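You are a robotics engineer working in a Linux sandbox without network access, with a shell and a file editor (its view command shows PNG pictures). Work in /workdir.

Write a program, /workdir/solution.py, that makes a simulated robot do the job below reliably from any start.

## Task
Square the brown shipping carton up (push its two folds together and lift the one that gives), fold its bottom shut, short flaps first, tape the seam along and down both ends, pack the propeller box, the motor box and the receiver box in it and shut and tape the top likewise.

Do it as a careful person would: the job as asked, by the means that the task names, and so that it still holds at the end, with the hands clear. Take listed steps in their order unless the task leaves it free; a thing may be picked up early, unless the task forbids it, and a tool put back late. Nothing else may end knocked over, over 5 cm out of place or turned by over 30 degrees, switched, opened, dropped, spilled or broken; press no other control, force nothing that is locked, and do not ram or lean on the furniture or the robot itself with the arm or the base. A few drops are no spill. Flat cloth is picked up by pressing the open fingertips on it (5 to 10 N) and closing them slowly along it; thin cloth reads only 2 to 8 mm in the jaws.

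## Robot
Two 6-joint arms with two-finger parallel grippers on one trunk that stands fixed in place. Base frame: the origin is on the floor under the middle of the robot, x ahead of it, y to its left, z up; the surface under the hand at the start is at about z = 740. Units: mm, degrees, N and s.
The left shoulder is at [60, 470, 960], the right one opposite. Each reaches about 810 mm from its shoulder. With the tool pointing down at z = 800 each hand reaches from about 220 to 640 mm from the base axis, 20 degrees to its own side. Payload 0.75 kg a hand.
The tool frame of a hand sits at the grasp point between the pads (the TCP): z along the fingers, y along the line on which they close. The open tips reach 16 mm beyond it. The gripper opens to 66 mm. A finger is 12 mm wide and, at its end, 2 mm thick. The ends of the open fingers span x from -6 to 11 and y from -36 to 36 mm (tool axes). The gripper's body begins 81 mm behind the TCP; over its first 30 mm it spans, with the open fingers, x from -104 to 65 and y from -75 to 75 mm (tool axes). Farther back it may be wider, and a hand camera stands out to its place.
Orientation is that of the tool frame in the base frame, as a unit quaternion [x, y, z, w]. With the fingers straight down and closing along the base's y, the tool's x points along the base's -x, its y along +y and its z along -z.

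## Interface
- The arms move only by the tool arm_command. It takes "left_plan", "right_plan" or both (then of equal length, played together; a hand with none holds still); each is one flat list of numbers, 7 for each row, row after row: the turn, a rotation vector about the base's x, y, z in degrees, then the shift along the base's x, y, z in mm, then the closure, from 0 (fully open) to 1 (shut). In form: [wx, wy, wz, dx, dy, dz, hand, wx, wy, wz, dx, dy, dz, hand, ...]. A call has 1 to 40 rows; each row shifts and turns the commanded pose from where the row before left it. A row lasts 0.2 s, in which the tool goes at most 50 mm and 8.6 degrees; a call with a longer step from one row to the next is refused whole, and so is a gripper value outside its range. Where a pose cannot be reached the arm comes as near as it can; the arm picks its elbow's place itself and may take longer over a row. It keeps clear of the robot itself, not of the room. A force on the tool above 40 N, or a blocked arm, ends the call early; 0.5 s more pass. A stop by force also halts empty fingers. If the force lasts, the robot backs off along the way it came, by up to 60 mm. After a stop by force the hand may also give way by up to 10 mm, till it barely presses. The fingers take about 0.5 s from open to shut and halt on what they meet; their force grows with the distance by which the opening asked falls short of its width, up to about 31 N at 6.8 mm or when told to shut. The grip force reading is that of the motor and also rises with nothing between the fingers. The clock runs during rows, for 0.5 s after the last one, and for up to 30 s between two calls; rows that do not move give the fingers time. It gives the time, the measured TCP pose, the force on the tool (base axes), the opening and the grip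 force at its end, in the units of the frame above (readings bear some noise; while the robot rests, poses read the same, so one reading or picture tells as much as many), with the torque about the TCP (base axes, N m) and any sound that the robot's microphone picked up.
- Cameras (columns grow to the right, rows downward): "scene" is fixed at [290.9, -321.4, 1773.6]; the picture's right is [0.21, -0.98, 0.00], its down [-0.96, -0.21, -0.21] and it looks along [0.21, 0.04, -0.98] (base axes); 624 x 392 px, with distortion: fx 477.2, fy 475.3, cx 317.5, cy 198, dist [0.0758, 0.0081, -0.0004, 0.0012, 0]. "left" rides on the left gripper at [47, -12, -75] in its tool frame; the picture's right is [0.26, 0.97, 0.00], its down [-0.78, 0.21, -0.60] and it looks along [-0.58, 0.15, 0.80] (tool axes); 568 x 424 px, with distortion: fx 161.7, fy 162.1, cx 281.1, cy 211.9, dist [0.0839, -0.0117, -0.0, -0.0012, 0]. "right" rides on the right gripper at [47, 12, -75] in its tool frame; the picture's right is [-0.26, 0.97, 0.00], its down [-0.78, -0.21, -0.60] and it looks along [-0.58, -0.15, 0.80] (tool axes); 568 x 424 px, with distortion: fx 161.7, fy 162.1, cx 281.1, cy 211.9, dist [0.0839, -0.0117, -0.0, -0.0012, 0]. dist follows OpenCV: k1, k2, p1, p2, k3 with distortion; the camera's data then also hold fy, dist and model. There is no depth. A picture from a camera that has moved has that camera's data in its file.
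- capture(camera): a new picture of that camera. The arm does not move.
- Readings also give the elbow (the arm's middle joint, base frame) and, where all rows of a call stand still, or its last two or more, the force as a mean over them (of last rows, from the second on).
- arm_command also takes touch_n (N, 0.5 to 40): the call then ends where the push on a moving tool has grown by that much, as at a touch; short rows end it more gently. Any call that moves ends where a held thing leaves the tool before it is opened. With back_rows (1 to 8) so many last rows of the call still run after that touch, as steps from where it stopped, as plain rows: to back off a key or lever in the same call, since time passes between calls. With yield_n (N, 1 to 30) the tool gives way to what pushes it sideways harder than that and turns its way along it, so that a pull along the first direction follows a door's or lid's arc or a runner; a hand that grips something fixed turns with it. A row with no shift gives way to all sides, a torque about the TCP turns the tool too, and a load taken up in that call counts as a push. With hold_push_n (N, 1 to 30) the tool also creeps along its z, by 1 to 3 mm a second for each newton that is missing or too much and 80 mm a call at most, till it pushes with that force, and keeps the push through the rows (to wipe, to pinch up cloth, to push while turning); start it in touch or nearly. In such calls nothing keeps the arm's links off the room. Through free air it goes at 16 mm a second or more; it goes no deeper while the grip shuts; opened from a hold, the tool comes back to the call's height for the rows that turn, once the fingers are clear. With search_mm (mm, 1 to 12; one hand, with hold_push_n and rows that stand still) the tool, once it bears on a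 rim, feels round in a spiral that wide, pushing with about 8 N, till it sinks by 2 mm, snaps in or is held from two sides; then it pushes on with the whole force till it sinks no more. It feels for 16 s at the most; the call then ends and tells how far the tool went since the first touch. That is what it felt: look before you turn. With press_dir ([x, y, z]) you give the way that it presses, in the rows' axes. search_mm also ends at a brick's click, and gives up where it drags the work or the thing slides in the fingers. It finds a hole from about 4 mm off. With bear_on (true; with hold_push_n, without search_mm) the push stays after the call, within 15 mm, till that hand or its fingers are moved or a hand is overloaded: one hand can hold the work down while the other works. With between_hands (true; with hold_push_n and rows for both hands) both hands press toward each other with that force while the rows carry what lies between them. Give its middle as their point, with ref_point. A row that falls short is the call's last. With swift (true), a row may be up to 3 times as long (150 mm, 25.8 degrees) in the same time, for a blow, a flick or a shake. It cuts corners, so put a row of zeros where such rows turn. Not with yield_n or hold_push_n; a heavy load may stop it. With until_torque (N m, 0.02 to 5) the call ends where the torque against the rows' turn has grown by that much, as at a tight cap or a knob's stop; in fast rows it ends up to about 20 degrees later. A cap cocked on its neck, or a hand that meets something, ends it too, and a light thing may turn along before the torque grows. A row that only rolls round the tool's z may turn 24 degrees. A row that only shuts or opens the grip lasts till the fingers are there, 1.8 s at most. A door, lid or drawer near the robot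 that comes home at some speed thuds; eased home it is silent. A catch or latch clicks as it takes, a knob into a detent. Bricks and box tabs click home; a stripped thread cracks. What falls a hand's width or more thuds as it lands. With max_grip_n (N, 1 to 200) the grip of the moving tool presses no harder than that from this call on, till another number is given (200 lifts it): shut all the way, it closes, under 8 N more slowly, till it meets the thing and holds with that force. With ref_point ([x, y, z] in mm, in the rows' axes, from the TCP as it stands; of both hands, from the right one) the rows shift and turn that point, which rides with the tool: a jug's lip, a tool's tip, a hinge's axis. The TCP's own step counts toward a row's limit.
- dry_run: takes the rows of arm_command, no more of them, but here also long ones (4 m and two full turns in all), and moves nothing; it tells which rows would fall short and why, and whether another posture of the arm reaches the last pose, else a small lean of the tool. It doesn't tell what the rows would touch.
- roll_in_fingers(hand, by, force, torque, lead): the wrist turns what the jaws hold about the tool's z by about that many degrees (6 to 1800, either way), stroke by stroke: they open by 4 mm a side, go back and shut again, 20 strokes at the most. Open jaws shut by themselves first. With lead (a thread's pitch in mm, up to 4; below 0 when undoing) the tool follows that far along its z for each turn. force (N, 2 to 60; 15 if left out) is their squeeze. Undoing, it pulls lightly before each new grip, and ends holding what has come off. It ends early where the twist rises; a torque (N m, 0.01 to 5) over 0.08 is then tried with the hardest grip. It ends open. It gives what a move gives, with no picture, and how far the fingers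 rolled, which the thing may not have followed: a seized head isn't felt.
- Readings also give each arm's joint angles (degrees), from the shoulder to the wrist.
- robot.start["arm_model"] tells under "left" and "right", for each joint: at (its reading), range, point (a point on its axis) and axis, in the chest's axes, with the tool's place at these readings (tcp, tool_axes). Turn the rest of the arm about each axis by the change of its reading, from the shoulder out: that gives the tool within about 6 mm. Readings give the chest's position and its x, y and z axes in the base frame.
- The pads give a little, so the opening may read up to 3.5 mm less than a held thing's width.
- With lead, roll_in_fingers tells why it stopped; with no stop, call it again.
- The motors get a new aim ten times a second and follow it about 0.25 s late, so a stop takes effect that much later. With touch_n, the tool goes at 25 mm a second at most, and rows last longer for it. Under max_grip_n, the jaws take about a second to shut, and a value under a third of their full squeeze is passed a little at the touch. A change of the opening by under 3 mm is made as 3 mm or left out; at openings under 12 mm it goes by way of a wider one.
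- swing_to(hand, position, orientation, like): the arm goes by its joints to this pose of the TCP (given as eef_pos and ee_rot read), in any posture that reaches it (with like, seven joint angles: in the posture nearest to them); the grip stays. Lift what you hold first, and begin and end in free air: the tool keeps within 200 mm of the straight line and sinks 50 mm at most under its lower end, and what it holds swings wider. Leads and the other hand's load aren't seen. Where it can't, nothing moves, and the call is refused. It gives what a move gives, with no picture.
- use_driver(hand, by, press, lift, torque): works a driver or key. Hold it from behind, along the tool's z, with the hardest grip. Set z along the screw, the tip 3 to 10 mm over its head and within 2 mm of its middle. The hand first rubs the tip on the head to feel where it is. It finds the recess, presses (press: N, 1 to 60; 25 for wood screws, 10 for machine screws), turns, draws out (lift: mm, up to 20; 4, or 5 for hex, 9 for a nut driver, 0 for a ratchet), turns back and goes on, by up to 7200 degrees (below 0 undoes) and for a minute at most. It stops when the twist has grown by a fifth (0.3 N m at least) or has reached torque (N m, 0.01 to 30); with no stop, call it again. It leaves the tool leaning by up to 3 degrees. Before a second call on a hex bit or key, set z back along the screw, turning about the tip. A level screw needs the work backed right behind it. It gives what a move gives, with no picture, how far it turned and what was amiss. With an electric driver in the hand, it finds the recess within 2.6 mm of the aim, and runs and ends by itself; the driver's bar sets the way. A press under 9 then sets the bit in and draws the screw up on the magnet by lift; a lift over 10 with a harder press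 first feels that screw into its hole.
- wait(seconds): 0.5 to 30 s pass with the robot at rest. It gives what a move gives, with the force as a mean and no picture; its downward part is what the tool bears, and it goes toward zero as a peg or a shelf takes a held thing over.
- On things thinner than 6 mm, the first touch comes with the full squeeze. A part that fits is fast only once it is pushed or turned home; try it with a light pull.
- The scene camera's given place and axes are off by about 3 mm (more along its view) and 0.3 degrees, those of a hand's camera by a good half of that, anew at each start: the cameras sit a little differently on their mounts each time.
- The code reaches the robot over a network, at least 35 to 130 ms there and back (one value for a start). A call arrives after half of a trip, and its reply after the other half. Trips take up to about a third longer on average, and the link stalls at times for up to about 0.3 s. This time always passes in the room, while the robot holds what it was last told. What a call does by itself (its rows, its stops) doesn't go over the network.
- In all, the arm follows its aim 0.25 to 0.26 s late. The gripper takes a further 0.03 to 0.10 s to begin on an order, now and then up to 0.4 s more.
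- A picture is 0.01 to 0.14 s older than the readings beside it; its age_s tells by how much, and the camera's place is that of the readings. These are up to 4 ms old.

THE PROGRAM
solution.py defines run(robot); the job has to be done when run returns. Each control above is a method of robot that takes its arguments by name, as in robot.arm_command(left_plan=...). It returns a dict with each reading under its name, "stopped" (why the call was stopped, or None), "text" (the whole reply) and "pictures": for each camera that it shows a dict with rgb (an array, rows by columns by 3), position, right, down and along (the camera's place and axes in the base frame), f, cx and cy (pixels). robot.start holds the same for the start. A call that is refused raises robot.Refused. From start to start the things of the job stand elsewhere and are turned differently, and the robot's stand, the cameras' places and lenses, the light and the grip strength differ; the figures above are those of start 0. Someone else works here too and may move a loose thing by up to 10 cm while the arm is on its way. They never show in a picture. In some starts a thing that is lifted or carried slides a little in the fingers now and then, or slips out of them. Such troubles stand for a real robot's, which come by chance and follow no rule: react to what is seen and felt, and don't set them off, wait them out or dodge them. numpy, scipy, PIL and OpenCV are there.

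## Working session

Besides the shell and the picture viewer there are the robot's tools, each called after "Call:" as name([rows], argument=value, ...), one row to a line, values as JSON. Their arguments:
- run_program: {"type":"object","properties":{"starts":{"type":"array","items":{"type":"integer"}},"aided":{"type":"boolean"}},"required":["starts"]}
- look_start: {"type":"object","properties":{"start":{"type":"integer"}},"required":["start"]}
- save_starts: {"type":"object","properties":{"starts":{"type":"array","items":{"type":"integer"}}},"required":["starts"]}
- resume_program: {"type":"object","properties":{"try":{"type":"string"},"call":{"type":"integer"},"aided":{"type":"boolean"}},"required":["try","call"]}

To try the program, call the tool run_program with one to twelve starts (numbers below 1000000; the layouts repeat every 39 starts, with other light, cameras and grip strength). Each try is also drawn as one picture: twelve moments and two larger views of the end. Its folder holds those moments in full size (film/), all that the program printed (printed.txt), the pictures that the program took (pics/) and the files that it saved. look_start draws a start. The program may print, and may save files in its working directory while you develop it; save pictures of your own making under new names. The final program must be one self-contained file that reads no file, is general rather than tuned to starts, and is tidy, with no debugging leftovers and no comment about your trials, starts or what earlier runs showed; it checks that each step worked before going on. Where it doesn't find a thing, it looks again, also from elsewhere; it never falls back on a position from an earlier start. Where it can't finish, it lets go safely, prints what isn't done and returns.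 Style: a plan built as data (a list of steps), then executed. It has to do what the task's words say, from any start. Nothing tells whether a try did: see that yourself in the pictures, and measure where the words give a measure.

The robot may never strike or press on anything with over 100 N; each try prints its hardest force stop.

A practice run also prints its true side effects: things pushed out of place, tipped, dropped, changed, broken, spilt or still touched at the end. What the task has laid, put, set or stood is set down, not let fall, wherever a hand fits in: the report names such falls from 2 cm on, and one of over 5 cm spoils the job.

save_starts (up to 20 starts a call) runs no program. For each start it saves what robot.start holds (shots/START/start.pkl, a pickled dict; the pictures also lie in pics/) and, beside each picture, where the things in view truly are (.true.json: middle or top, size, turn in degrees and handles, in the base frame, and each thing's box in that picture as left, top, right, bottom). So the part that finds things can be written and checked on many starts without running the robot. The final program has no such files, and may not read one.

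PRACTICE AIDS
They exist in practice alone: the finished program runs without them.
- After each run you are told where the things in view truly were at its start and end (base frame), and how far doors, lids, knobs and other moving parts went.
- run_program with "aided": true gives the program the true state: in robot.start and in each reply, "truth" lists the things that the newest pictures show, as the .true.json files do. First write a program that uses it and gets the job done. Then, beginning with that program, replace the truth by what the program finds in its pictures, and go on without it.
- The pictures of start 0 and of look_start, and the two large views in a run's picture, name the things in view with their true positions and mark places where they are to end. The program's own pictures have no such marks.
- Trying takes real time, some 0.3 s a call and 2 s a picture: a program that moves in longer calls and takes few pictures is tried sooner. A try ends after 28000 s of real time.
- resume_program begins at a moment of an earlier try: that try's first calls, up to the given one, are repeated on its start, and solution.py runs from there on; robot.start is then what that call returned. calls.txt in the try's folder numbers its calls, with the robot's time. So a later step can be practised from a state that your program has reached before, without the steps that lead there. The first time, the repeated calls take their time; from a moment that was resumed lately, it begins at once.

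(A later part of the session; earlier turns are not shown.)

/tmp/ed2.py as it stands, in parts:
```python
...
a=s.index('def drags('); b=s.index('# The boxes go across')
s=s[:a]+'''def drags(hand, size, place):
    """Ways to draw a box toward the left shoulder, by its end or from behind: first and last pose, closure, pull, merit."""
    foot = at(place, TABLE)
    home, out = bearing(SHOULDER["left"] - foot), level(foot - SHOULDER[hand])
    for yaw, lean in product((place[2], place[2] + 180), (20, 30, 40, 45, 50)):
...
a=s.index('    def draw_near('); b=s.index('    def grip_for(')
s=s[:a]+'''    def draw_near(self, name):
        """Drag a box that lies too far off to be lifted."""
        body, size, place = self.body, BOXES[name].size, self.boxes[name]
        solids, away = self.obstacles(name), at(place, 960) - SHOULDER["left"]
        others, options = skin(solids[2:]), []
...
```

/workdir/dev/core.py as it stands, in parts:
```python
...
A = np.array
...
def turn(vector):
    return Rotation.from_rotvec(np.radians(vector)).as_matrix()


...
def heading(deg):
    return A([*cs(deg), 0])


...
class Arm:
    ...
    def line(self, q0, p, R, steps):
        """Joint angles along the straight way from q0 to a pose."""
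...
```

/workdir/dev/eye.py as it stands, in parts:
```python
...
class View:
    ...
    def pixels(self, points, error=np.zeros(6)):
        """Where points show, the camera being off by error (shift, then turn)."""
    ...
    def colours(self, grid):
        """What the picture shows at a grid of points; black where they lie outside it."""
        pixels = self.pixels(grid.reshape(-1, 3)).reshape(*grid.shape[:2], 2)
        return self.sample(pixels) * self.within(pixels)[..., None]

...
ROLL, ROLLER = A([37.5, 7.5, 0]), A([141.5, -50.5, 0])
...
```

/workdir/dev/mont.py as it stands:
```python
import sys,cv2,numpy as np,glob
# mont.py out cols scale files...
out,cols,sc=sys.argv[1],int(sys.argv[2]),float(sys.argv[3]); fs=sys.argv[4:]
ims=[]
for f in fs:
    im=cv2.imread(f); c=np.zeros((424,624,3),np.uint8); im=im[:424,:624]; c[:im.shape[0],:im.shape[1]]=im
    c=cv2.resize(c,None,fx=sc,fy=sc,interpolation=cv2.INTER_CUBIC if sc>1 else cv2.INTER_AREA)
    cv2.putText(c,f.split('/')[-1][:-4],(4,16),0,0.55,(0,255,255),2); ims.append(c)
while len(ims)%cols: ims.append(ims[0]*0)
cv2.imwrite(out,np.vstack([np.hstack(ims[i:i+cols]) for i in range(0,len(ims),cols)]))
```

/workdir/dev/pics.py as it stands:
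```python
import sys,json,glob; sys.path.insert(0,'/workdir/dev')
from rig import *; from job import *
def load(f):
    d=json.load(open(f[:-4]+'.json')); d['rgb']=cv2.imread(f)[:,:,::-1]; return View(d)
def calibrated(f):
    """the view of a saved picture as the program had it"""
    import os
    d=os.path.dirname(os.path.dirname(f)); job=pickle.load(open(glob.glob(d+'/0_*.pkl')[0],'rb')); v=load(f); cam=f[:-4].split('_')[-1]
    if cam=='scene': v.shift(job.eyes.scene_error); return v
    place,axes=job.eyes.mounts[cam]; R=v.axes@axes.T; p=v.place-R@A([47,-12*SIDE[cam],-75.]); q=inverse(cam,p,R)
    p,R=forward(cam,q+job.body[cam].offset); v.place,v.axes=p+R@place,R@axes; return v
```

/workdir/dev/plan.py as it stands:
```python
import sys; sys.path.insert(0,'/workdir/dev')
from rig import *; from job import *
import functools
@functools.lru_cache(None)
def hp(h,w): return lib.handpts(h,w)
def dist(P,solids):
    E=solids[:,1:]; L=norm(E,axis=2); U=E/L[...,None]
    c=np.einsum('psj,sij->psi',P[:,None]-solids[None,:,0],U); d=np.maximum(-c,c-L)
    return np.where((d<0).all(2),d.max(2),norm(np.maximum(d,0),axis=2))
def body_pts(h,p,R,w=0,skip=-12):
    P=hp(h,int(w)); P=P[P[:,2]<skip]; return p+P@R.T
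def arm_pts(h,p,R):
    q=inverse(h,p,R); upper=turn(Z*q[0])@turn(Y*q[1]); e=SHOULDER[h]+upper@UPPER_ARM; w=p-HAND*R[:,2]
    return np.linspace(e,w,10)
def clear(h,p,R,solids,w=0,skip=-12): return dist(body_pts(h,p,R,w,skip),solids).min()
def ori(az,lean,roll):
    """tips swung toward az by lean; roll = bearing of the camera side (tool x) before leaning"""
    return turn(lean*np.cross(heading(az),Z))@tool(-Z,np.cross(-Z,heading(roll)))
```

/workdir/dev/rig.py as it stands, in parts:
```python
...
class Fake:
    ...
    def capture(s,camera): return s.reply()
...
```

View /workdir/runs/101_start209/film.png

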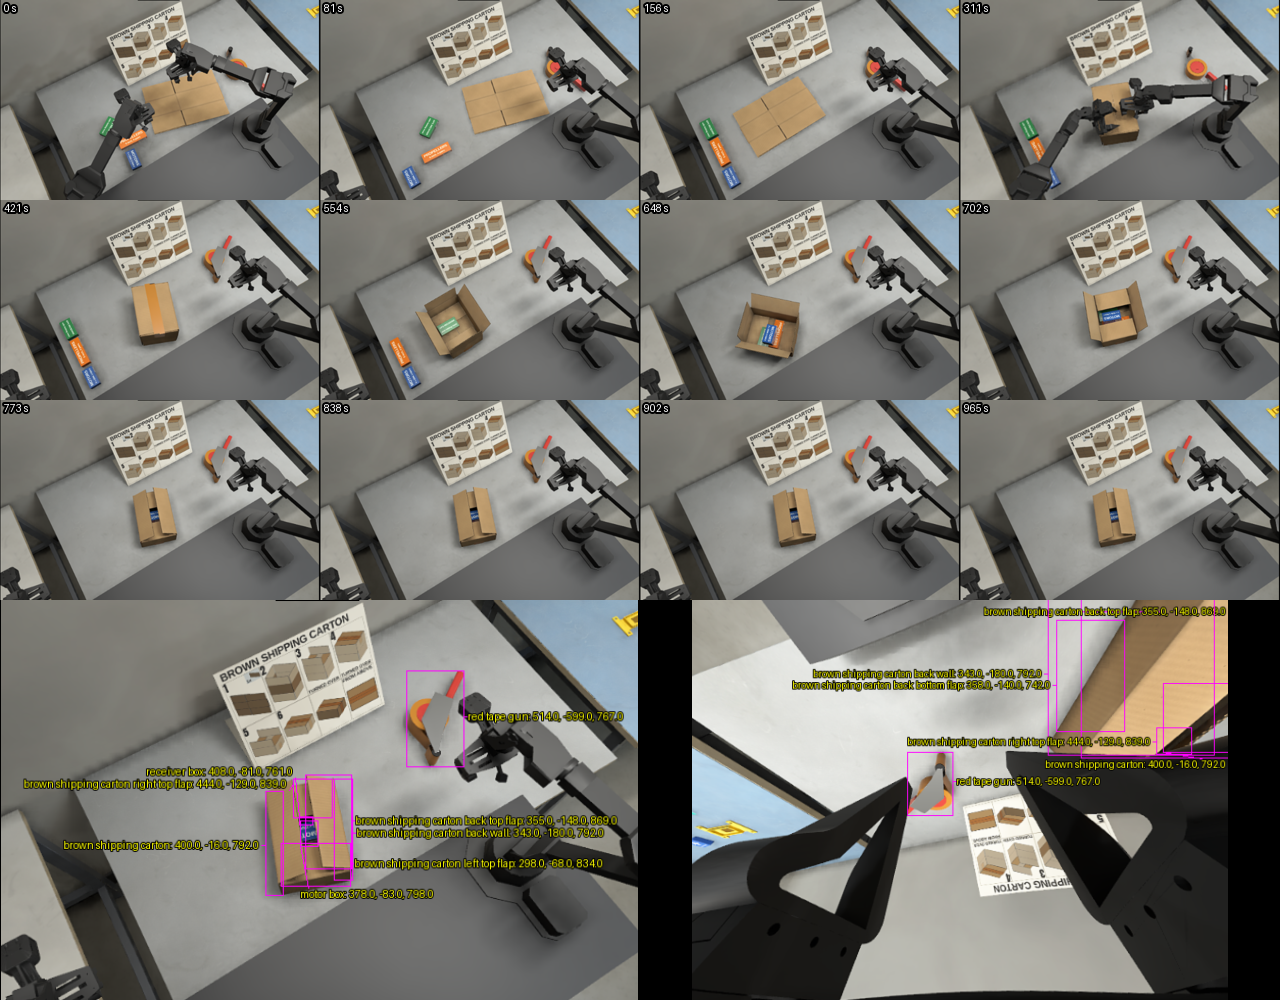

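```bash
cd /workdir && for d in runs/0[6-9]* runs/1*; do f=$d/log.txt; [ -f $f ] || f=$d/printed.txt; grep -hE "^[a-z].*held thing left" $f | cut -c1-75 | sed "s|^|$(basename $d) |"; done; echo; for d in runs/0[6-9]* runs/1*; do f=$d/log.txt; [ -f $f ] && grep -c "^== take_gun" $f; done | paste -sd+ | bc; sed -n '/^# -* the tape gun/,$p' dev/eye.py
```

```text
081_start31 pack the receiver box: stopped in row 4 (left hand): the held thing left th
082_start7 shut and tape the bottom: stopped in row 21 (right hand): the held thing le
083_start2 shut and tape the bottom: stopped in row 18 (right hand): the held thing le
083_start7 shut and tape the top: stopped in row 8 (right hand): the held thing left t
089_start26 set the boxes aside: stopped in row 4 (left hand): the held thing left the 
090_start30 pack the receiver box: stopped in row 6 (left hand): the held thing left th
090_start37 shut and tape the top: stopped in row 11 (right hand): the held thing left 
101_start202 set the boxes aside: stopped in row 4 (left hand): the held thing left the 
101_start205 shut and tape the top: stopped in row 8 (right hand): the held thing left t
101_start209 shut and tape the bottom: stopped in row 39 (right hand): the held thing le
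101_start210 pack the motor box: stopped in row 4 (left hand): the held thing left the t

# ---------------------------------------------------------------- the tape gun

ROLL, ROLLER = A([37.5, 7.5, 0]), A([141.5, -50.5, 0])
RIM, HUB, FACE, GUN_HEIGHT = 55.0, 37.0, 24.0, TABLE + 29


def orange(rgb):
    r, g, b = np.moveaxis(rgb, -1, 0)
    return np.clip(np.minimum(g - b, 1.5 * (r - g)) / (r + 20) / 0.22, 0, 1)


def red(rgb):
    r, g, b = np.moveaxis(rgb, -1, 0)
    return np.clip((r - g - abs(g - b)) / (r + 20) / 0.35, 0, 1)


def gun_edges(eye):
    """Edges of the tape gun seen from a place, in its own axes: (points, along, outward, colour) for each kind."""
    radial = A([heading(a) for a in range(0, 360, 6)])
    round_, toward = np.cross(Z, radial), (eye - ROLL) * [1, 1, 0]
    far = radial @ toward < RIM
    edges = [(ROLL + FACE * Z + HUB * radial, round_, -radial, orange),
             ((ROLL + FACE * Z + RIM * radial)[far], round_[far], radial[far], orange)]
    for side in (1, -1):
        if norm(toward) > RIM + 10:
            out = heading(bearing(toward) + side * math.degrees(math.acos(RIM / norm(toward))))
            edges.append((ROLL + RIM * out + np.outer(np.arange(-18, 20, 4), Z), Z, out, orange))
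        corner = A([0, -17.3 + side * 10, 15.5]) if side * (eye[1] + 17) < 12 else A([0, -17 + side * 11.5, -14])
        edges.append((corner + np.outer(np.r_[-48:-28:3, -145:-50:12], X), X, side * Y, red))
    edges.append((A([-25.5, -17, 16]) + np.outer([-6, -3, 0, 3, 6], Y), Y, X, red))
    return edges


def match_gun(view, pose, values, spread, windows):
    """Fit pose(values), the gun's place and axes, to a picture. Returns the values and how well its edges fit."""
    for window in windows:
        p, R = pose(values)
        found = []
        for points, along, outward, colour in gun_edges(R.T @ (view.place - p)):
            world = p + points @ R.T
            keep = view.within(view.pixels(world), 3) & ((world - view.place) @ view.axes[:, 2] > 20)
            along, outward = (np.broadcast_to(v, points.shape)[keep] @ R.T / 2 for v in (along, outward))
            good, *edge = seek(view, np.zeros(6), world[keep], along, outward, colour, window, 0) if keep.any() else (keep[:0], *np.zeros((2, 0, 2)))
            found.append((points[keep][good], *edge))
        points, seen, normal = map(np.concatenate, zip(*found))

        def misses(x):
            p, R = pose(x)
            return gaps(view, np.zeros(6), p + points @ R.T, seen, normal)

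        scale = max(window / 4, 0.7)
        values = least_squares(lambda x: np.r_[np.arcsinh(misses(x) / scale), x / spread], values, max_nfev=12).x
    return values, (abs(misses(values)) < 2.5).sum() / 140


def find_gun(view):
    """x, y and yaw of the tape gun as it lies on the table, and how well it fits."""
    plan = view.plan(GUN_HEIGHT + FACE)
    hub, _, worth = best_rectangle(cv2.erode(red(plan), np.ones((3, 3))), 50, 50, [0])
    handle = red(view.plan(GUN_HEIGHT + 10)).astype(np.float32)

    def cover(yaw):
        points = hub + ((np.outer(np.arange(-145, -30, 8), X) - 17 * Y - ROLL) @ turn(Z * yaw).T)[:, :2]
        return view.sample((points - MAP[0, 0])[:, ::-1] / CELL, handle).mean()

    yaws = np.arange(-90, 91, 2)
    covers = A([cover(yaw) for yaw in yaws])
    yaw = np.median(yaws[covers >= 0.9 * covers.max()])
    guess = A([*(hub - (turn(Z * yaw) @ ROLL)[:2]), yaw])
    if worth < 0.3 or covers.max() < 0.3:
        return guess, 0
    change, share = match_gun(view, lambda x: (at(guess + x, GUN_HEIGHT), turn(Z * (guess + x)[2])), np.zeros(3), A([10, 10, 6]), (10, 6, 3, 2))
    return guess + change, sharebash: bc: command not found
```

```bash
cd /workdir && sed -n 236,252p runs/101_start209/calls.txt | tr '\n' ';'; echo; for s in 204 205 206 209 202; do echo $s $(ls runs/101_start$s/pics/*.png | xargs -n1 basename | sed 's/.png//' | awk -F_ '$1>20 && $1<125' | tr '\n' ' '); done
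```

```text
236 392.8 s arm_command;237 394.8 s arm_command;238 404.0 s arm_command;239 405.2 s arm_command;240 407.4 s arm_command;241 408.6 s arm_command;242 410.8 s arm_command;243 415.4 s arm_command;244 420.2 s arm_command;245 420.3 s capture;246 420.6 s capture;247 426.5 s arm_command;248 426.6 s capture;249 431.9 s arm_command;250 436.7 s arm_command;251 436.8 s capture;252 441.6 s arm_command;
204 021_left 022_right 025_left 026_right 028_scene 029_scene 031_left 045_left 057_scene 058_scene 059_scene 061_left 078_left 091_scene 092_scene 093_scene 094_scene 102_scene
205 021_right 024_left 025_right 027_scene 028_scene 031_left 045_left 059_left 076_scene 077_scene 078_scene 079_scene 088_scene 116_scene 120_scene
206 021_right 024_left 025_right 027_scene 028_scene 031_left 046_left 055_scene 056_scene 057_scene 059_left 075_left 089_scene 090_scene 091_scene 092_scene 100_scene
209 021_right 024_left 025_right 027_scene 028_scene 032_left 046_left 055_scene 056_scene 057_scene 059_left 074_left 091_scene 092_scene 093_scene 094_scene 102_scene 110_scene
202 021_left 022_right 025_left 026_right 028_scene 029_scene 041_scene 043_left 056_scene 057_scene 058_scene 061_left 072_scene 073_scene 074_scene 076_left 090_left 104_left 118_scene 119_scene 120_scene 121_scene
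```

```bash
cd /workdir && R=runs/101_start; python3 dev/mont.py v/a.png 3 0.85 ${R}204/pics/045_left.png ${R}204/pics/057_scene.png ${R}204/pics/061_left.png ${R}206/pics/046_left.png ${R}206/pics/055_scene.png ${R}206/pics/059_left.png ${R}209/pics/046_left.png ${R}209/pics/055_scene.png ${R}209/pics/059_left.png; for s in 204 206 209; do sed -n 38,56p ${R}$s/calls.txt | cut -d' ' -f1,2,4 | sed 's/arm_command/a/' | tr '\n' ';'; echo; done
```

```text
38 64.3 a;39 65.2 a;40 66.0 a;41 67.4 a;42 68.7 a;43 69.9 a;44 72.3 a;45 76.2 a;46 76.3 capture;47 76.7 capture;48 77.0 capture;49 81.0 a;50 81.1 capture;51 82.6 a;52 83.4 a;53 84.5 a;54 85.7 a;55 86.9 a;56 88.3 a;
38 68.9 capture;39 70.4 a;40 71.6 a;41 73.4 a;42 74.6 a;43 77.1 a;44 81.0 a;45 81.1 capture;46 81.5 capture;47 81.8 capture;48 85.7 a;49 85.9 capture;50 87.4 a;51 88.2 a;52 89.2 a;53 90.5 a;54 92.2 a;55 93.7 a;56 95.0 a;
38 69.6 capture;39 71.0 a;40 72.2 a;41 73.4 a;42 74.6 a;43 77.0 a;44 81.0 a;45 81.1 capture;46 81.4 capture;47 81.7 capture;48 85.8 a;49 85.8 capture;50 87.3 a;51 88.1 a;52 89.3 a;53 91.0 a;54 92.5 a;55 96.1 a;56 97.5 a;
```

View /workdir/v/a.png

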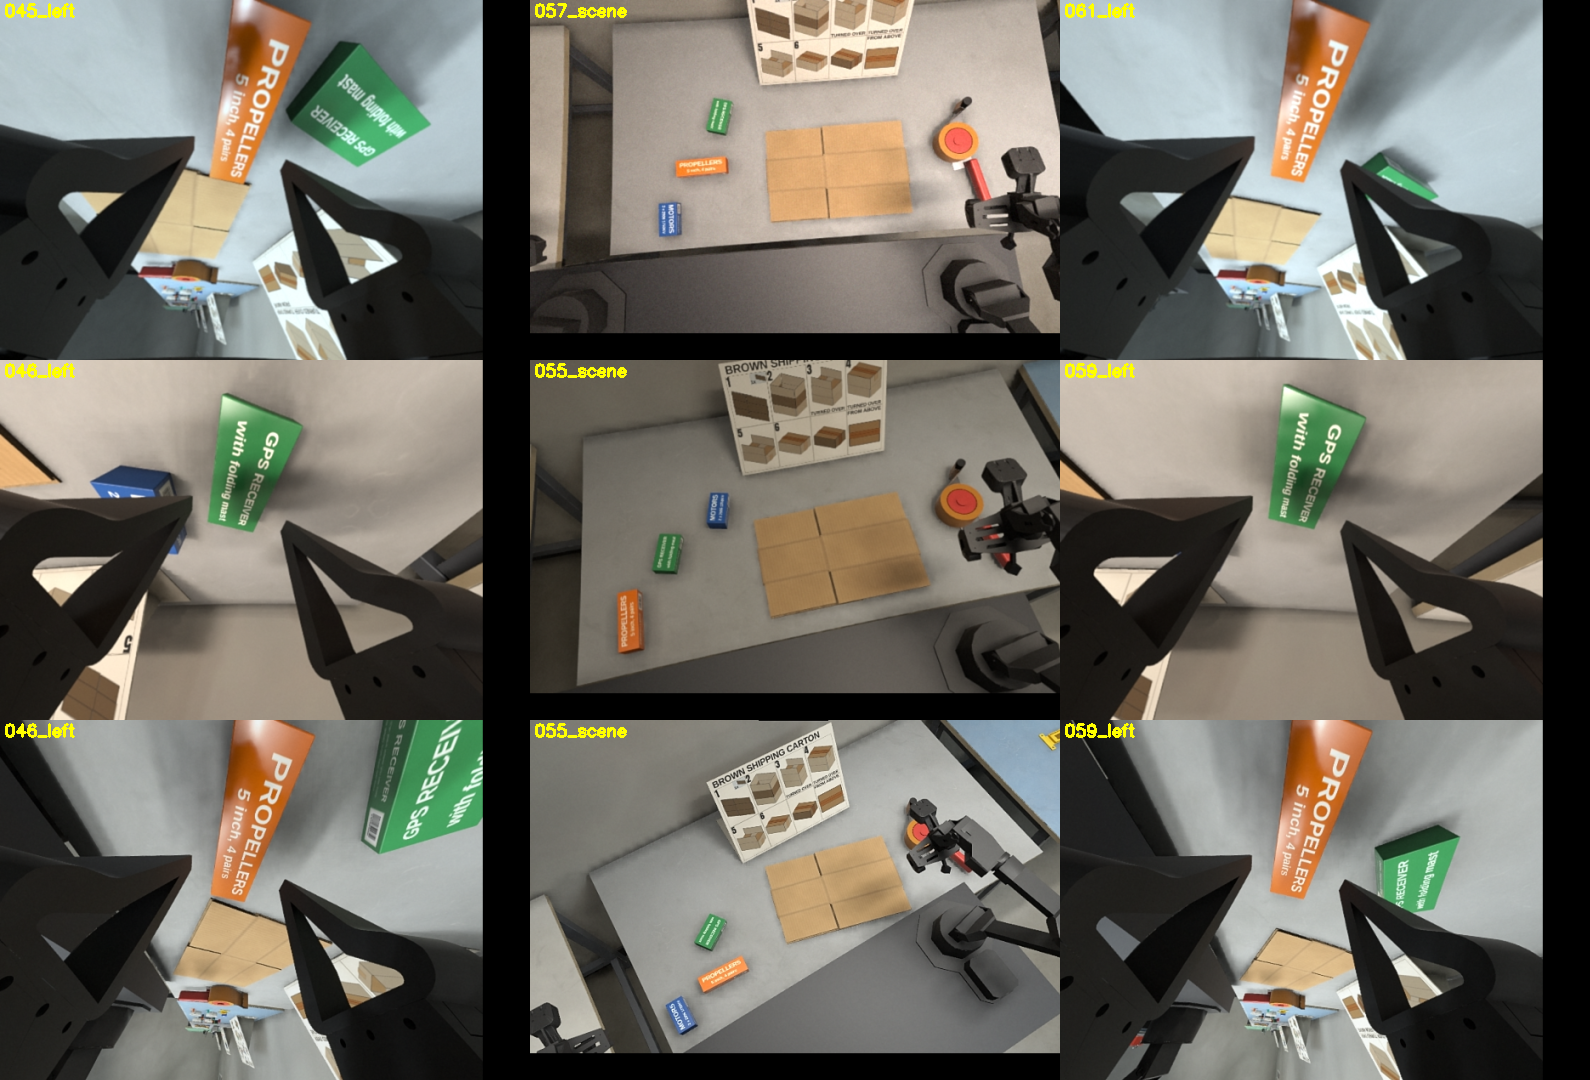

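```bash
cd /workdir && for d in 082_start7 083_start2 083_start7 090_start37; do echo "--- $d"; f=runs/$d/log.txt; n=$(grep -nE "^\[.*stopped in row.*right hand\): the held" $f | head -1 | cut -d: -f1); sed -n "$((n-3)),$((n))p" $f | cut -c1-175; tail -n +$n $f | grep -m2 "   gun" | cut -c1-120; grep -E "^(ALL|FAILED)" $f; done; grep -h -c "^== take_gun" runs/0[89]*/log.txt runs/100*/log.txt | awk '{s+=$1} END {print s}'; cat dev/gun.py | head -40; grep -n "def guntruth" -A14 dev/mo.py
```

```text
--- 082_start7
[165 305s]  R p[381 -531 853] e[2 0 1] r[0 0 0] F[2 -2 -2] w66
[166 307s]  R p[400 -530 762] e[2 0 0] r[0 0 0] F[-5 1 5] w66
[167 309s]  R p[399 -529 762] e[0 1 0] r[0 0 -1] F[5 -2 0] w22
[168 314s] stopped in row 21 (right hand): the held thing left the toolthud R p[451 -526 940] e[0 0 0] r[0 0 0] F[1 -1 2] w0
   gun [ 469.4 -488.3  -25. ] 0.65 [[467.0, -491.0, 769.0], -26.0]
FAILED shut and tape the bottom
--- 083_start2
[307 505s]  L p[385 0 1003] e[2 1 -6] r[0 0 0] F[0 -2 -4] w66
== return_gun
[309 515s]  R p[456 -610 969] e[-3 -3 7] r[-1 -1 0] F[0 -1 1] w22
[310 520s] stopped in row 18 (right hand): the held thing left the tool R p[411 -616 829] e[0 0 0] r[0 0 0] F[0 1 0] w0
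   gun [ 461.7 -610.8   20.7] 0.8 [[465.0, -609.0, 769.0], 19.0]
   gun [ 458.4 -611.3   19.7] 0.97 [[465.0, -609.0, 769.0], 19.0]
ALL DONE
--- 083_start7
[442 901s]  R p[405 -529 759] e[-1 1 -3] r[0 1 0] F[-4 1 6] w66
[443 902s]  R p[407 -529 761] e[1 1 -1] r[0 0 0] F[5 -2 -9] w66
[444 903s]  R p[406 -530 761] e[-1 -1 -1] r[0 0 0] F[4 -1 -3] w22
[445 906s] stopped in row 8 (right hand): the held thing left the tool; R p[418 -527 828] e[0 0 0] r[0 0 0] F[-1 0 -1] w0
   gun [ 456.7 -513.5    7.8] 0.28 [[454.0, -515.0, 769.0], 6.0]
   gun [ 455.8 -516.5    6.7] 1.0 [[454.0, -515.0, 769.0], 6.0]
ALL DONE
--- 090_start37
[386 689s]  R p[455 -610 762] e[-2 -2 0] r[0 0 -1] F[-5 2 6] w66
[387 690s]  R p[456 -610 762] e[-1 -2 0] r[0 0 0] F[-5 3 4] w66
[388 692s]  R p[457 -608 762] e[0 0 0] r[0 0 0] F[-3 2 4] w22
[389 695s] stopped in row 11 (right hand): the held thing left the tool R p[478 -606 857] e[0 0 0] r[0 0 0] F[2 -1 0] w0
   gun [ 505.4 -601.8    7. ] 0.99 [[507.0, -601.0, 769.0], 6.0]
   gun [ 505.8 -582.3    3.7] 0.96 [[507.0, -581.0, 769.0], 3.0]
ALL DONE
119
import sys; sys.path.insert(0,'/workdir/dev')
from plan import *
from lib import boxpts, gap
ROLLER=A([141.5,-50.5,0]); GR=A([-54.5,-17,2])
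T=turn(X*4.5)@turn(Y*-7.5)@turn(Z*-4.7)@tool([cs(57)[0],0,-cs(57)[1]],Y)
GP=np.vstack([boxpts((-153,-24),(-29,-5),(-18,18)),[[37.5+55*cs(a)[0],7.5+55*cs(a)[1],z] for a in range(0,360,15) for z in (-29,0,25)],[[141.5-s*165,-50.5+s*22+d,z] for s in np.linspace(0,1,12) for z in (-29,25) for d in (-10,25)]])
def gunaxes(t,psi,cant=0):
    k,s=cs(psi); gx=-(k*t+s*Z); gy=-s*t+k*Z; return np.column_stack([gx,gy,np.cross(gx,gy)])
def gunpose(ro,t,psi):
    G=gunaxes(t,psi); return ro+G@(GR-ROLLER),G@T
def gunpts(ro,t,psi):
    p,R=gunpose(ro,t,psi); return np.vstack([ro+(GP-ROLLER)@gunaxes(t,psi).T,p+hp('right',22)@R.T])
def holdpose(spot,az,lean,flip,w=66):
    R=leaning(heading(az),lean,heading(az+90)*flip); return at(spot-R@[3.5,0,TIP],spot[2]+lowest(R,w)),R
94:def guntruth(g,guess):
95-    from scipy.optimize import least_squares
96-    c=A(g['centre']); hd=A(g['handles'][0])
97-    def f(x):
98-        G=Rot.from_rotvec(x).as_matrix()@guess
99-        return np.r_[c+G@[-93.5,-17,0]-hd,(math.degrees(math.acos(np.clip(G[2,2],-1,1)))-g['tilt'])*1.6,x*3]
100-    G=Rot.from_rotvec(least_squares(f,np.zeros(3)+.01).x).as_matrix()@guess
101-    return c,G
102-def gunrep(b,T=None):
103-    g=b.truth.get('red tape gun')
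104-    if not g: return
105-    a=b.a['right']; T=guntool(57) if T is None else T; c,G=guntruth(g,a.R@T.T)
106-    print('    roller',c+G@ROLLER,'axis',np.round(G[:,2]*100),'psi %.0f'%math.degrees(math.atan2(-G[2,0],G[2,1])),'tcp in gun',G.T@(a.p-c),'slip',rotvec(G.T@a.R@T.T))
```

```bash
cd /workdir && P=runs/101_start209/pics; python3 dev/mont.py v/a.png 2 1.35 $P/437_right.png $P/441_right.png $P/443_right.png $P/439_scene.png
```

```text
(no output)
```

View /workdir/v/a.png

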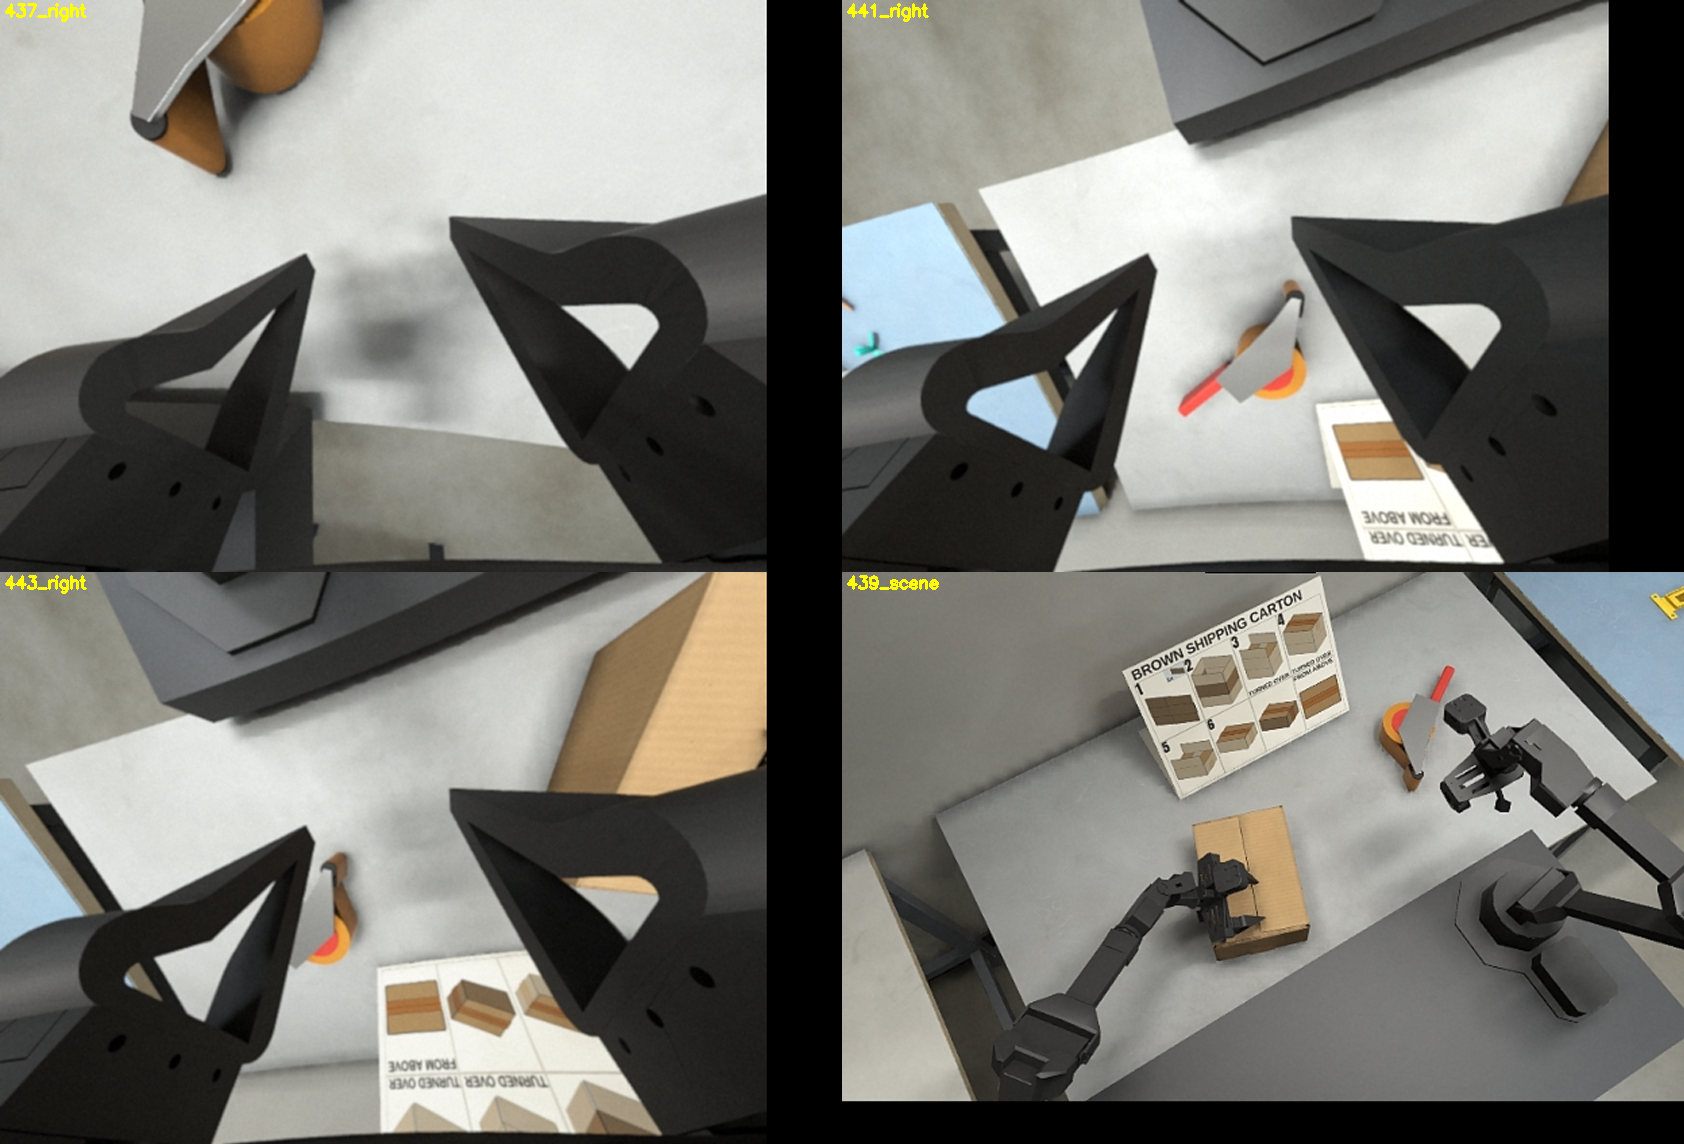

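```bash
cd /workdir && python3 - <<'E'
import sys; sys.path.insert(0,'dev')
from pics import *
ims=[]
for f in ('439_scene','441_right','445_right'):
    v=load(f'runs/101_start209/pics/{f}.png')
    g=np.dstack(np.meshgrid(np.arange(-180,180,.75),np.arange(110,-110,-.75)))  # gun x, gun y
    G=turn(Z*123)@np.diag([1,-1,-1])
    P=A([514,-599,0])+np.dstack([g,0*g[...,0]])@G.T; P[...,2]=740+50
    im=np.ascontiguousarray(v.colours(P).clip(0,255).astype(np.uint8)[:,:,::-1])
    for x in range(-150,151,50): cv2.line(im,(int((x+180)/.75),0),(int((x+180)/.75),300),(255,255,0),1)
    for y in range(-100,101,50): cv2.line(im,(0,int((110-y)/.75)),(480,int((110-y)/.75)),(255,255,0),1)
    ims.append(im)
cv2.imwrite('v/a.png',np.hstack(ims))
E
sed -n 1,58p dev/eye.py | grep -v "^$" | sed -n 5,60p; sed -n 68,84p dev/eye.py; grep -n "^FURNITURE" -A3 dev/eye.py; grep -n "^def leaflet" -A8 dev/eye.py;  grep -n "^def placed" -A4 dev/eye.py
```

```text
class View:
    """A picture with its camera. axes: columns right, down, along."""
    def __init__(self, picture):
        self.rgb = A(picture["rgb"], np.float32)
        self.place = A(picture["position"], float)
        self.axes = Rotation.from_matrix(np.column_stack([picture[k] for k in ("right", "down", "along")])).as_matrix()
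        self.lens = A([[picture["f"], 0, picture["cx"]], [0, picture["fy"], picture["cy"]], [0, 0, 1]])
        self.dist = A(picture["dist"], float)
        cast = np.log(cv2.blur(self.rgb, (3, 3)) + 8)
        cast -= cast.mean(2, keepdims=True)
        plain = cast[(self.rgb.min(2) > 70) & (self.rgb.max(2) < 245) & (np.ptp(cast, axis=2) < 0.3)]
        if len(plain) > 500:
            self.rgb /= np.exp(np.median(plain, 0))
    def pixels(self, points, error=np.zeros(6)):
        """Where points show, the camera being off by error (shift, then turn)."""
        local = (points - self.place - error[:3]) @ turn(error[3:]) @ self.axes
        x, y = local[:, :2].T / np.maximum(local[:, 2], 1e-3)
        k1, k2, p1, p2, _ = self.dist
        r2 = np.minimum(x * x + y * y, 5.0)
        k = 1 + k1 * r2 + k2 * r2 * r2
        bent = np.column_stack([x * k + 2 * p1 * x * y + p2 * (r2 + 2 * x * x), y * k + p1 * (r2 + 2 * y * y) + 2 * p2 * x * y])
        return bent * self.lens[[0, 1], [0, 1]] + self.lens[:2, 2]
    def within(self, pixels, margin=0):
        return ((pixels >= margin) & (pixels <= A(self.rgb.shape[1::-1]) - 1 - margin)).all(-1)
    def sample(self, pixels, image=None):
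        flat = pixels.reshape(len(pixels), -1, 2).astype(np.float32)
        values = cv2.remap(self.rgb if image is None else image, flat, None, cv2.INTER_LINEAR, borderMode=cv2.BORDER_REPLICATE)
        return values.reshape(*pixels.shape[:-1], -1)
    def shift(self, error):
        self.place, self.axes = self.place + error[:3], turn(error[3:]) @ self.axes
    def colours(self, grid):
        """What the picture shows at a grid of points; black where they lie outside it."""
        pixels = self.pixels(grid.reshape(-1, 3)).reshape(*grid.shape[:2], 2)
        return self.sample(pixels) * self.within(pixels)[..., None]
    def plan(self, z, hiding=None):
        """The picture as a map of the plane at this height, on the points of MAP; black where solids hide it."""
        grid = np.dstack([MAP, np.full(MAP.shape[:2], z)])
        plan = self.colours(grid)
        if hiding is not None:
            plan[entry(hiding, self.place, grid.reshape(-1, 3) - self.place).reshape(MAP.shape[:2]) < 1] = 0
        return plan
def best_rectangle(score, length, width, yaws):
    """Middle, yaw and worth of the rectangle that holds the most of a map's score and has the least round it."""
    reach = int(math.hypot(length, width) / 2 / CELL) + 4
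    grid = CELL * np.dstack(np.mgrid[-reach:reach + 1, -reach:reach + 1])
    best = None, None, -1
    for yaw in yaws:
        beyond = (abs(grid @ turn(Z * yaw)[:2, :2]) - [length / 2, width / 2]).max(2)
        inside, border = beyond < 0, (beyond > 2) & (beyond < 14)
        worth = cv2.filter2D(score.astype(np.float32), -1, inside / inside.sum() - 0.5 * border / border.sum(),
                             borderType=cv2.BORDER_CONSTANT)
        if worth.max() > best[2]:
            best = MAP.reshape(-1, 2)[worth.argmax()], yaw, worth.max()
    return best


def warmth(rgb):
    return (rgb[..., 0] - rgb[..., 2]) / (rgb[..., 0] + rgb[..., 2] + 40)
127:FURNITURE = A([block((-500, 172), (-900, 900), (0, 835)), block((-500, 1500), (-1500, 1500), (0, TABLE))])
128-
129-
130-def placed(solids, p, R):
450:def leaflet(foot):
451-    return placed(A([[[-215, 0, 0], [430, 0, 0], [0, 193, 265], [0, 53, -38.6]]]), at(foot, TABLE), turn(Z * foot[2]))
452-
453-
454-# ---------------------------------------------------------------- the boxes
455-
456-Kind = namedtuple("Kind", "size hue faintest")
457-BOXES = {"propeller box": Kind((140, 45, 35), (10, -1, -9), 0.34), "motor box": Kind((90, 48, 40), (-3, -1, 4), 0.08),
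458-         "receiver box": Kind((100, 55, 30), (-4, 5, -1), 0.08)}
130:def placed(solids, p, R):
131-    return solids @ R.T + p * A([[1], [0], [0], [0]])
132-
133-
134-def skin(solids, spacing=16):
```

View /workdir/v/a.png

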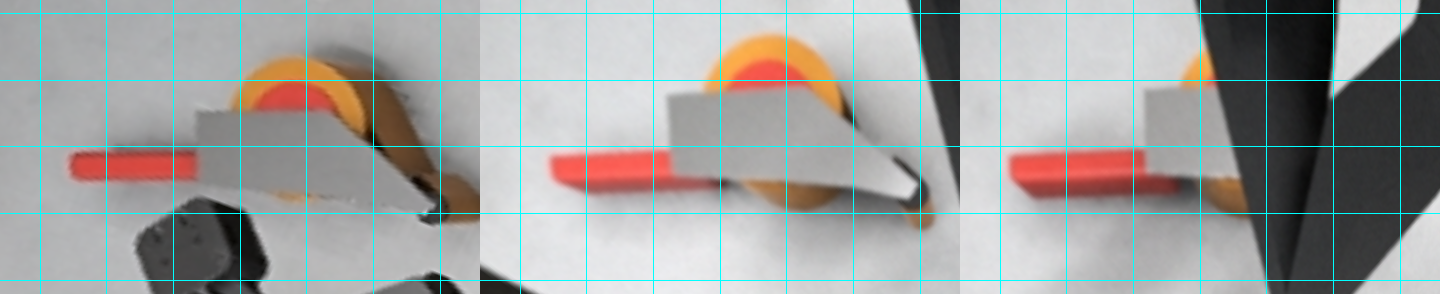

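```bash
cd /workdir && python3 - <<'E'
import sys; sys.path.insert(0,'dev')
from pics import *
ims=[]
for f,c,yaw,z in (('101_start200/pics/000_scene',(430,-654),-4,785),('101_start207/pics/000_scene',(448,-584),-2,785),('101_start211/pics/000_scene',(520,-571),15,785)):
    v=load(f'runs/{f}.png') if 0 else load(glob.glob('runs/'+f.split('/')[0]+'/pics/02[78]_scene.png')[0])
    g=np.dstack(np.meshgrid(np.arange(-180,180,.75),np.arange(110,-110,-.75)))
    G=turn(Z*yaw)
    P=A([*c,0])+np.dstack([g,0*g[...,0]])@G.T; P[...,2]=z
    im=np.ascontiguousarray(v.colours(P).clip(0,255).astype(np.uint8)[:,:,::-1])
    for x in range(-150,151,50): cv2.line(im,(int((x+180)/.75),0),(int((x+180)/.75),300),(255,255,0),1)
    for y in range(-100,101,50): cv2.line(im,(0,int((110-y)/.75)),(480,int((110-y)/.75)),(255,255,0),1)
    ims.append(im)
cv2.imwrite('v/a.png',np.hstack(ims))
E
cp solution.py dev/solution_101.py; cat dev/sol_dev.py; cat > solution.py <<'E'
def run(robot):
    r = robot.capture(camera="scene")
    print([t for t in r["truth"] if "gun" in t["name"]])
    print(r["right_eef_pos"], r["left_eef_pos"])
E
```

```text
import sys; sys.path.insert(0,'/workdir/dev')
from rig import *
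def run(robot): play(robot)
```

View /workdir/v/a.png

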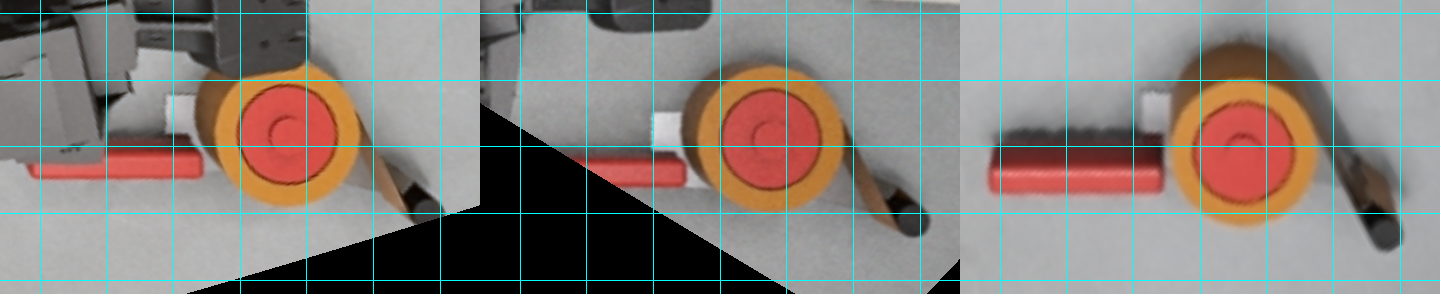

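Call:
resume_program(try="101_start209", call=244, aided=true)

```text
start 209: the program crashed; ended at 420 s after 1 calls; force stops 0; side effects: none; picture: runs/102_start209/film.png
truly, at the start (base frame, mm): propeller box middle [340.0, 45.0, 757.0], turned -94.0 degrees; brown shipping carton inside top [366.0, -201.0, 828.0], turned -105.0 degrees; motor box middle [250.0, 88.0, 760.0], turned 174.0 degrees; receiver box middle [457.0, 116.0, 755.0], turned 125.0 degrees; brown shipping carton left wall middle [418.0, -179.0, 749.0], turned to 2.0 degrees (shut 90.0, open 0.0); brown shipping carton back wall middle [363.0, -376.0, 752.0], turned to 178.0 degrees (shut 90.0, open 0.0); brown shipping carton left bottom flap middle [331.0, -155.0, 749.0], turned to 0.0 degrees (shut 90.0, open 0.0); brown shipping carton front bottom flap middle [318.0, -188.0, 742.0], turned to 0.0 degrees (shut 90.0, open 0.0); brown shipping carton back bottom flap middle [273.0, -352.0, 752.0], turned to 0.0 degrees (shut 90.0, open 0.0); brown shipping carton left top flap middle [505.0, -203.0, 749.0], turned to 0.0 degrees (shut 90.0, open 0.0); brown shipping carton front top flap middle [499.0, -238.0, 742.0], turned to 0.0 degrees (shut 90.0, open 0.0); brown shipping carton back top flap middle [454.0, -401.0, 752.0], turned to 0.0 degrees (shut 90.0, open 0.0); leaflet middle [714.0, -290.0, 873.0], turned -90.0 degrees
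truly, at the end (base frame, mm): brown shipping carton middle [403.0, -24.0, 876.0], turned 160.0 degrees; propeller box middle [417.0, 291.0, 757.0], turned 0.0 degrees; brown shipping carton inside top [373.0, -106.0, 921.0], turned 160.0 degrees; motor box middle [280.0, 294.0, 760.0], turned 0.0 degrees; receiver box middle [553.0, 291.0, 755.0], turned -180.0 degrees; brown shipping carton back wall middle [338.0, -185.0, 876.0], turned to 92.3 degrees (shut 90.0, open 0.0); brown shipping carton back bottom flap middle [352.0, -144.0, 927.0], turned to 90.1 degrees (shut 90.0, open 0.0); brown shipping carton back top flap middle [338.0, -184.0, 783.0], turned to 1.4 degrees (shut 90.0, open 0.0); brown shipping carton right bottom flap middle [296.0, -79.0, 920.0], turned to 93.7 degrees (shut 90.0, open 0.0); brown shipping carton left bottom flap middle [445.0, -130.0, 921.0], turned to 93.0 degrees (shut 90.0, open 0.0); red tape gun middle [514.0, -599.0, 767.0], turned 123.0 degrees; brown shipping carton right wall middle [256.0, -63.0, 876.0], turned to 87.7 degrees (shut 90.0, open 0.0); brown shipping carton left wall middle [485.0, -146.0, 876.0], turned to 87.7 degrees (shut 90.0, open 0.0); brown shipping carton front bottom flap middle [388.0, -65.0, 927.0], turned to 90.3 degrees (shut 90.0, open 0.0)
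truly, parts that move: brown shipping carton left wall turns from 90 (shut) to 0 (open) degrees: 2 at the start, 2 to 134.9 on the way, 87.7 at the end; brown shipping carton back wall turns from 90 (shut) to 0 (open) degrees: 178 at the start, 45.1 to 178 on the way, 92.3 at the end; brown shipping carton left bottom flap turns from 90 (shut) to 0 (open) degrees: 0 at the start, -1.4 to 158.7 on the way, 93 at the end; brown shipping carton front bottom flap turns from 90 (shut) to 0 (open) degrees: 0 at the start, -7.4 to 90.4 on the way, 90.3 at the end; brown shipping carton back bottom flap turns from 90 (shut) to 0 (open) degrees: 0 at the start, -59.5 to 90.4 on the way, 90.1 at the end; brown shipping carton left top flap turns from 90 (shut) to 0 (open) degrees: 0 at the start, -1.3 to 0 on the way, -1 at the end; brown shipping carton front top flap turns from 90 (shut) to 0 (open) degrees: 0 at the start, 0 to 1.4 on the way, 0.4 at the end; brown shipping carton back top flap turns from 90 (shut) to 0 (open) degrees: 0 at the start, -1.4 to 4 on the way, 1.4 at the end
[{'name': 'red tape gun', 'centre': [514.0, -599.0, 767.0], 'size': [307.0, 125.0, 58.0], 'yaw': 123.0, 'tilt': 176, 'foot_top_z': [727.0, 808.0], 'handles': [[549.0, -687.0, 761.0]]}]
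Traceback (most recent call last):
  File "solution.py", line 4, in run
    print(r["right_eef_pos"], r["left_eef_pos"])
          ~^^^^^^^^^^^^^^^^^
KeyError: 'right_eef_pos'
```

```bash
cd /workdir && cp dev/solution_101.py solution.py && python3 - <<'E'
import sys; sys.path.insert(0,'dev')
from pics import *
ims=[]
for f in ('439_scene','441_right'):
    v=load(f'runs/101_start209/pics/{f}.png'); print(v.place)
    G=turn(Z*123)@turn(-4*Y)@np.diag([1,-1,-1]); c=A([514,-599,767.]); print(c+G@[-93.5,-17,0])
    im=cv2.resize(v.rgb.clip(0,255).astype(np.uint8)[:,:,::-1],None,fx=5,fy=5,interpolation=cv2.INTER_CUBIC)
    pts=[[x,y,z] for x in (-154,-100,-50,-24) for y in (-29,-5) for z in (-18,)]+[list(ROLL+55*heading(a)-24*Z) for a in range(0,360,20)]+[[141.5,-50.5,-29],[141.5,-50.5,25]]
    U=v.pixels(c+A(pts)@G.T)
    for u in U: cv2.circle(im,tuple(int(x) for x in (u+.5)*5),3,(255,0,0),-1)
    m=((U.mean(0)+.5)*5).astype(int); ims.append(im[m[1]-300:m[1]+300,m[0]-300:m[0]+300])
cv2.imwrite('v/a.png',np.hstack(ims))
E
```

```text
[ -19.1   93.  2046.4]
[ 550.5 -686.5  760.5]
[ 279.  -555.7 1082.6]
[ 550.5 -686.5  760.5]
```

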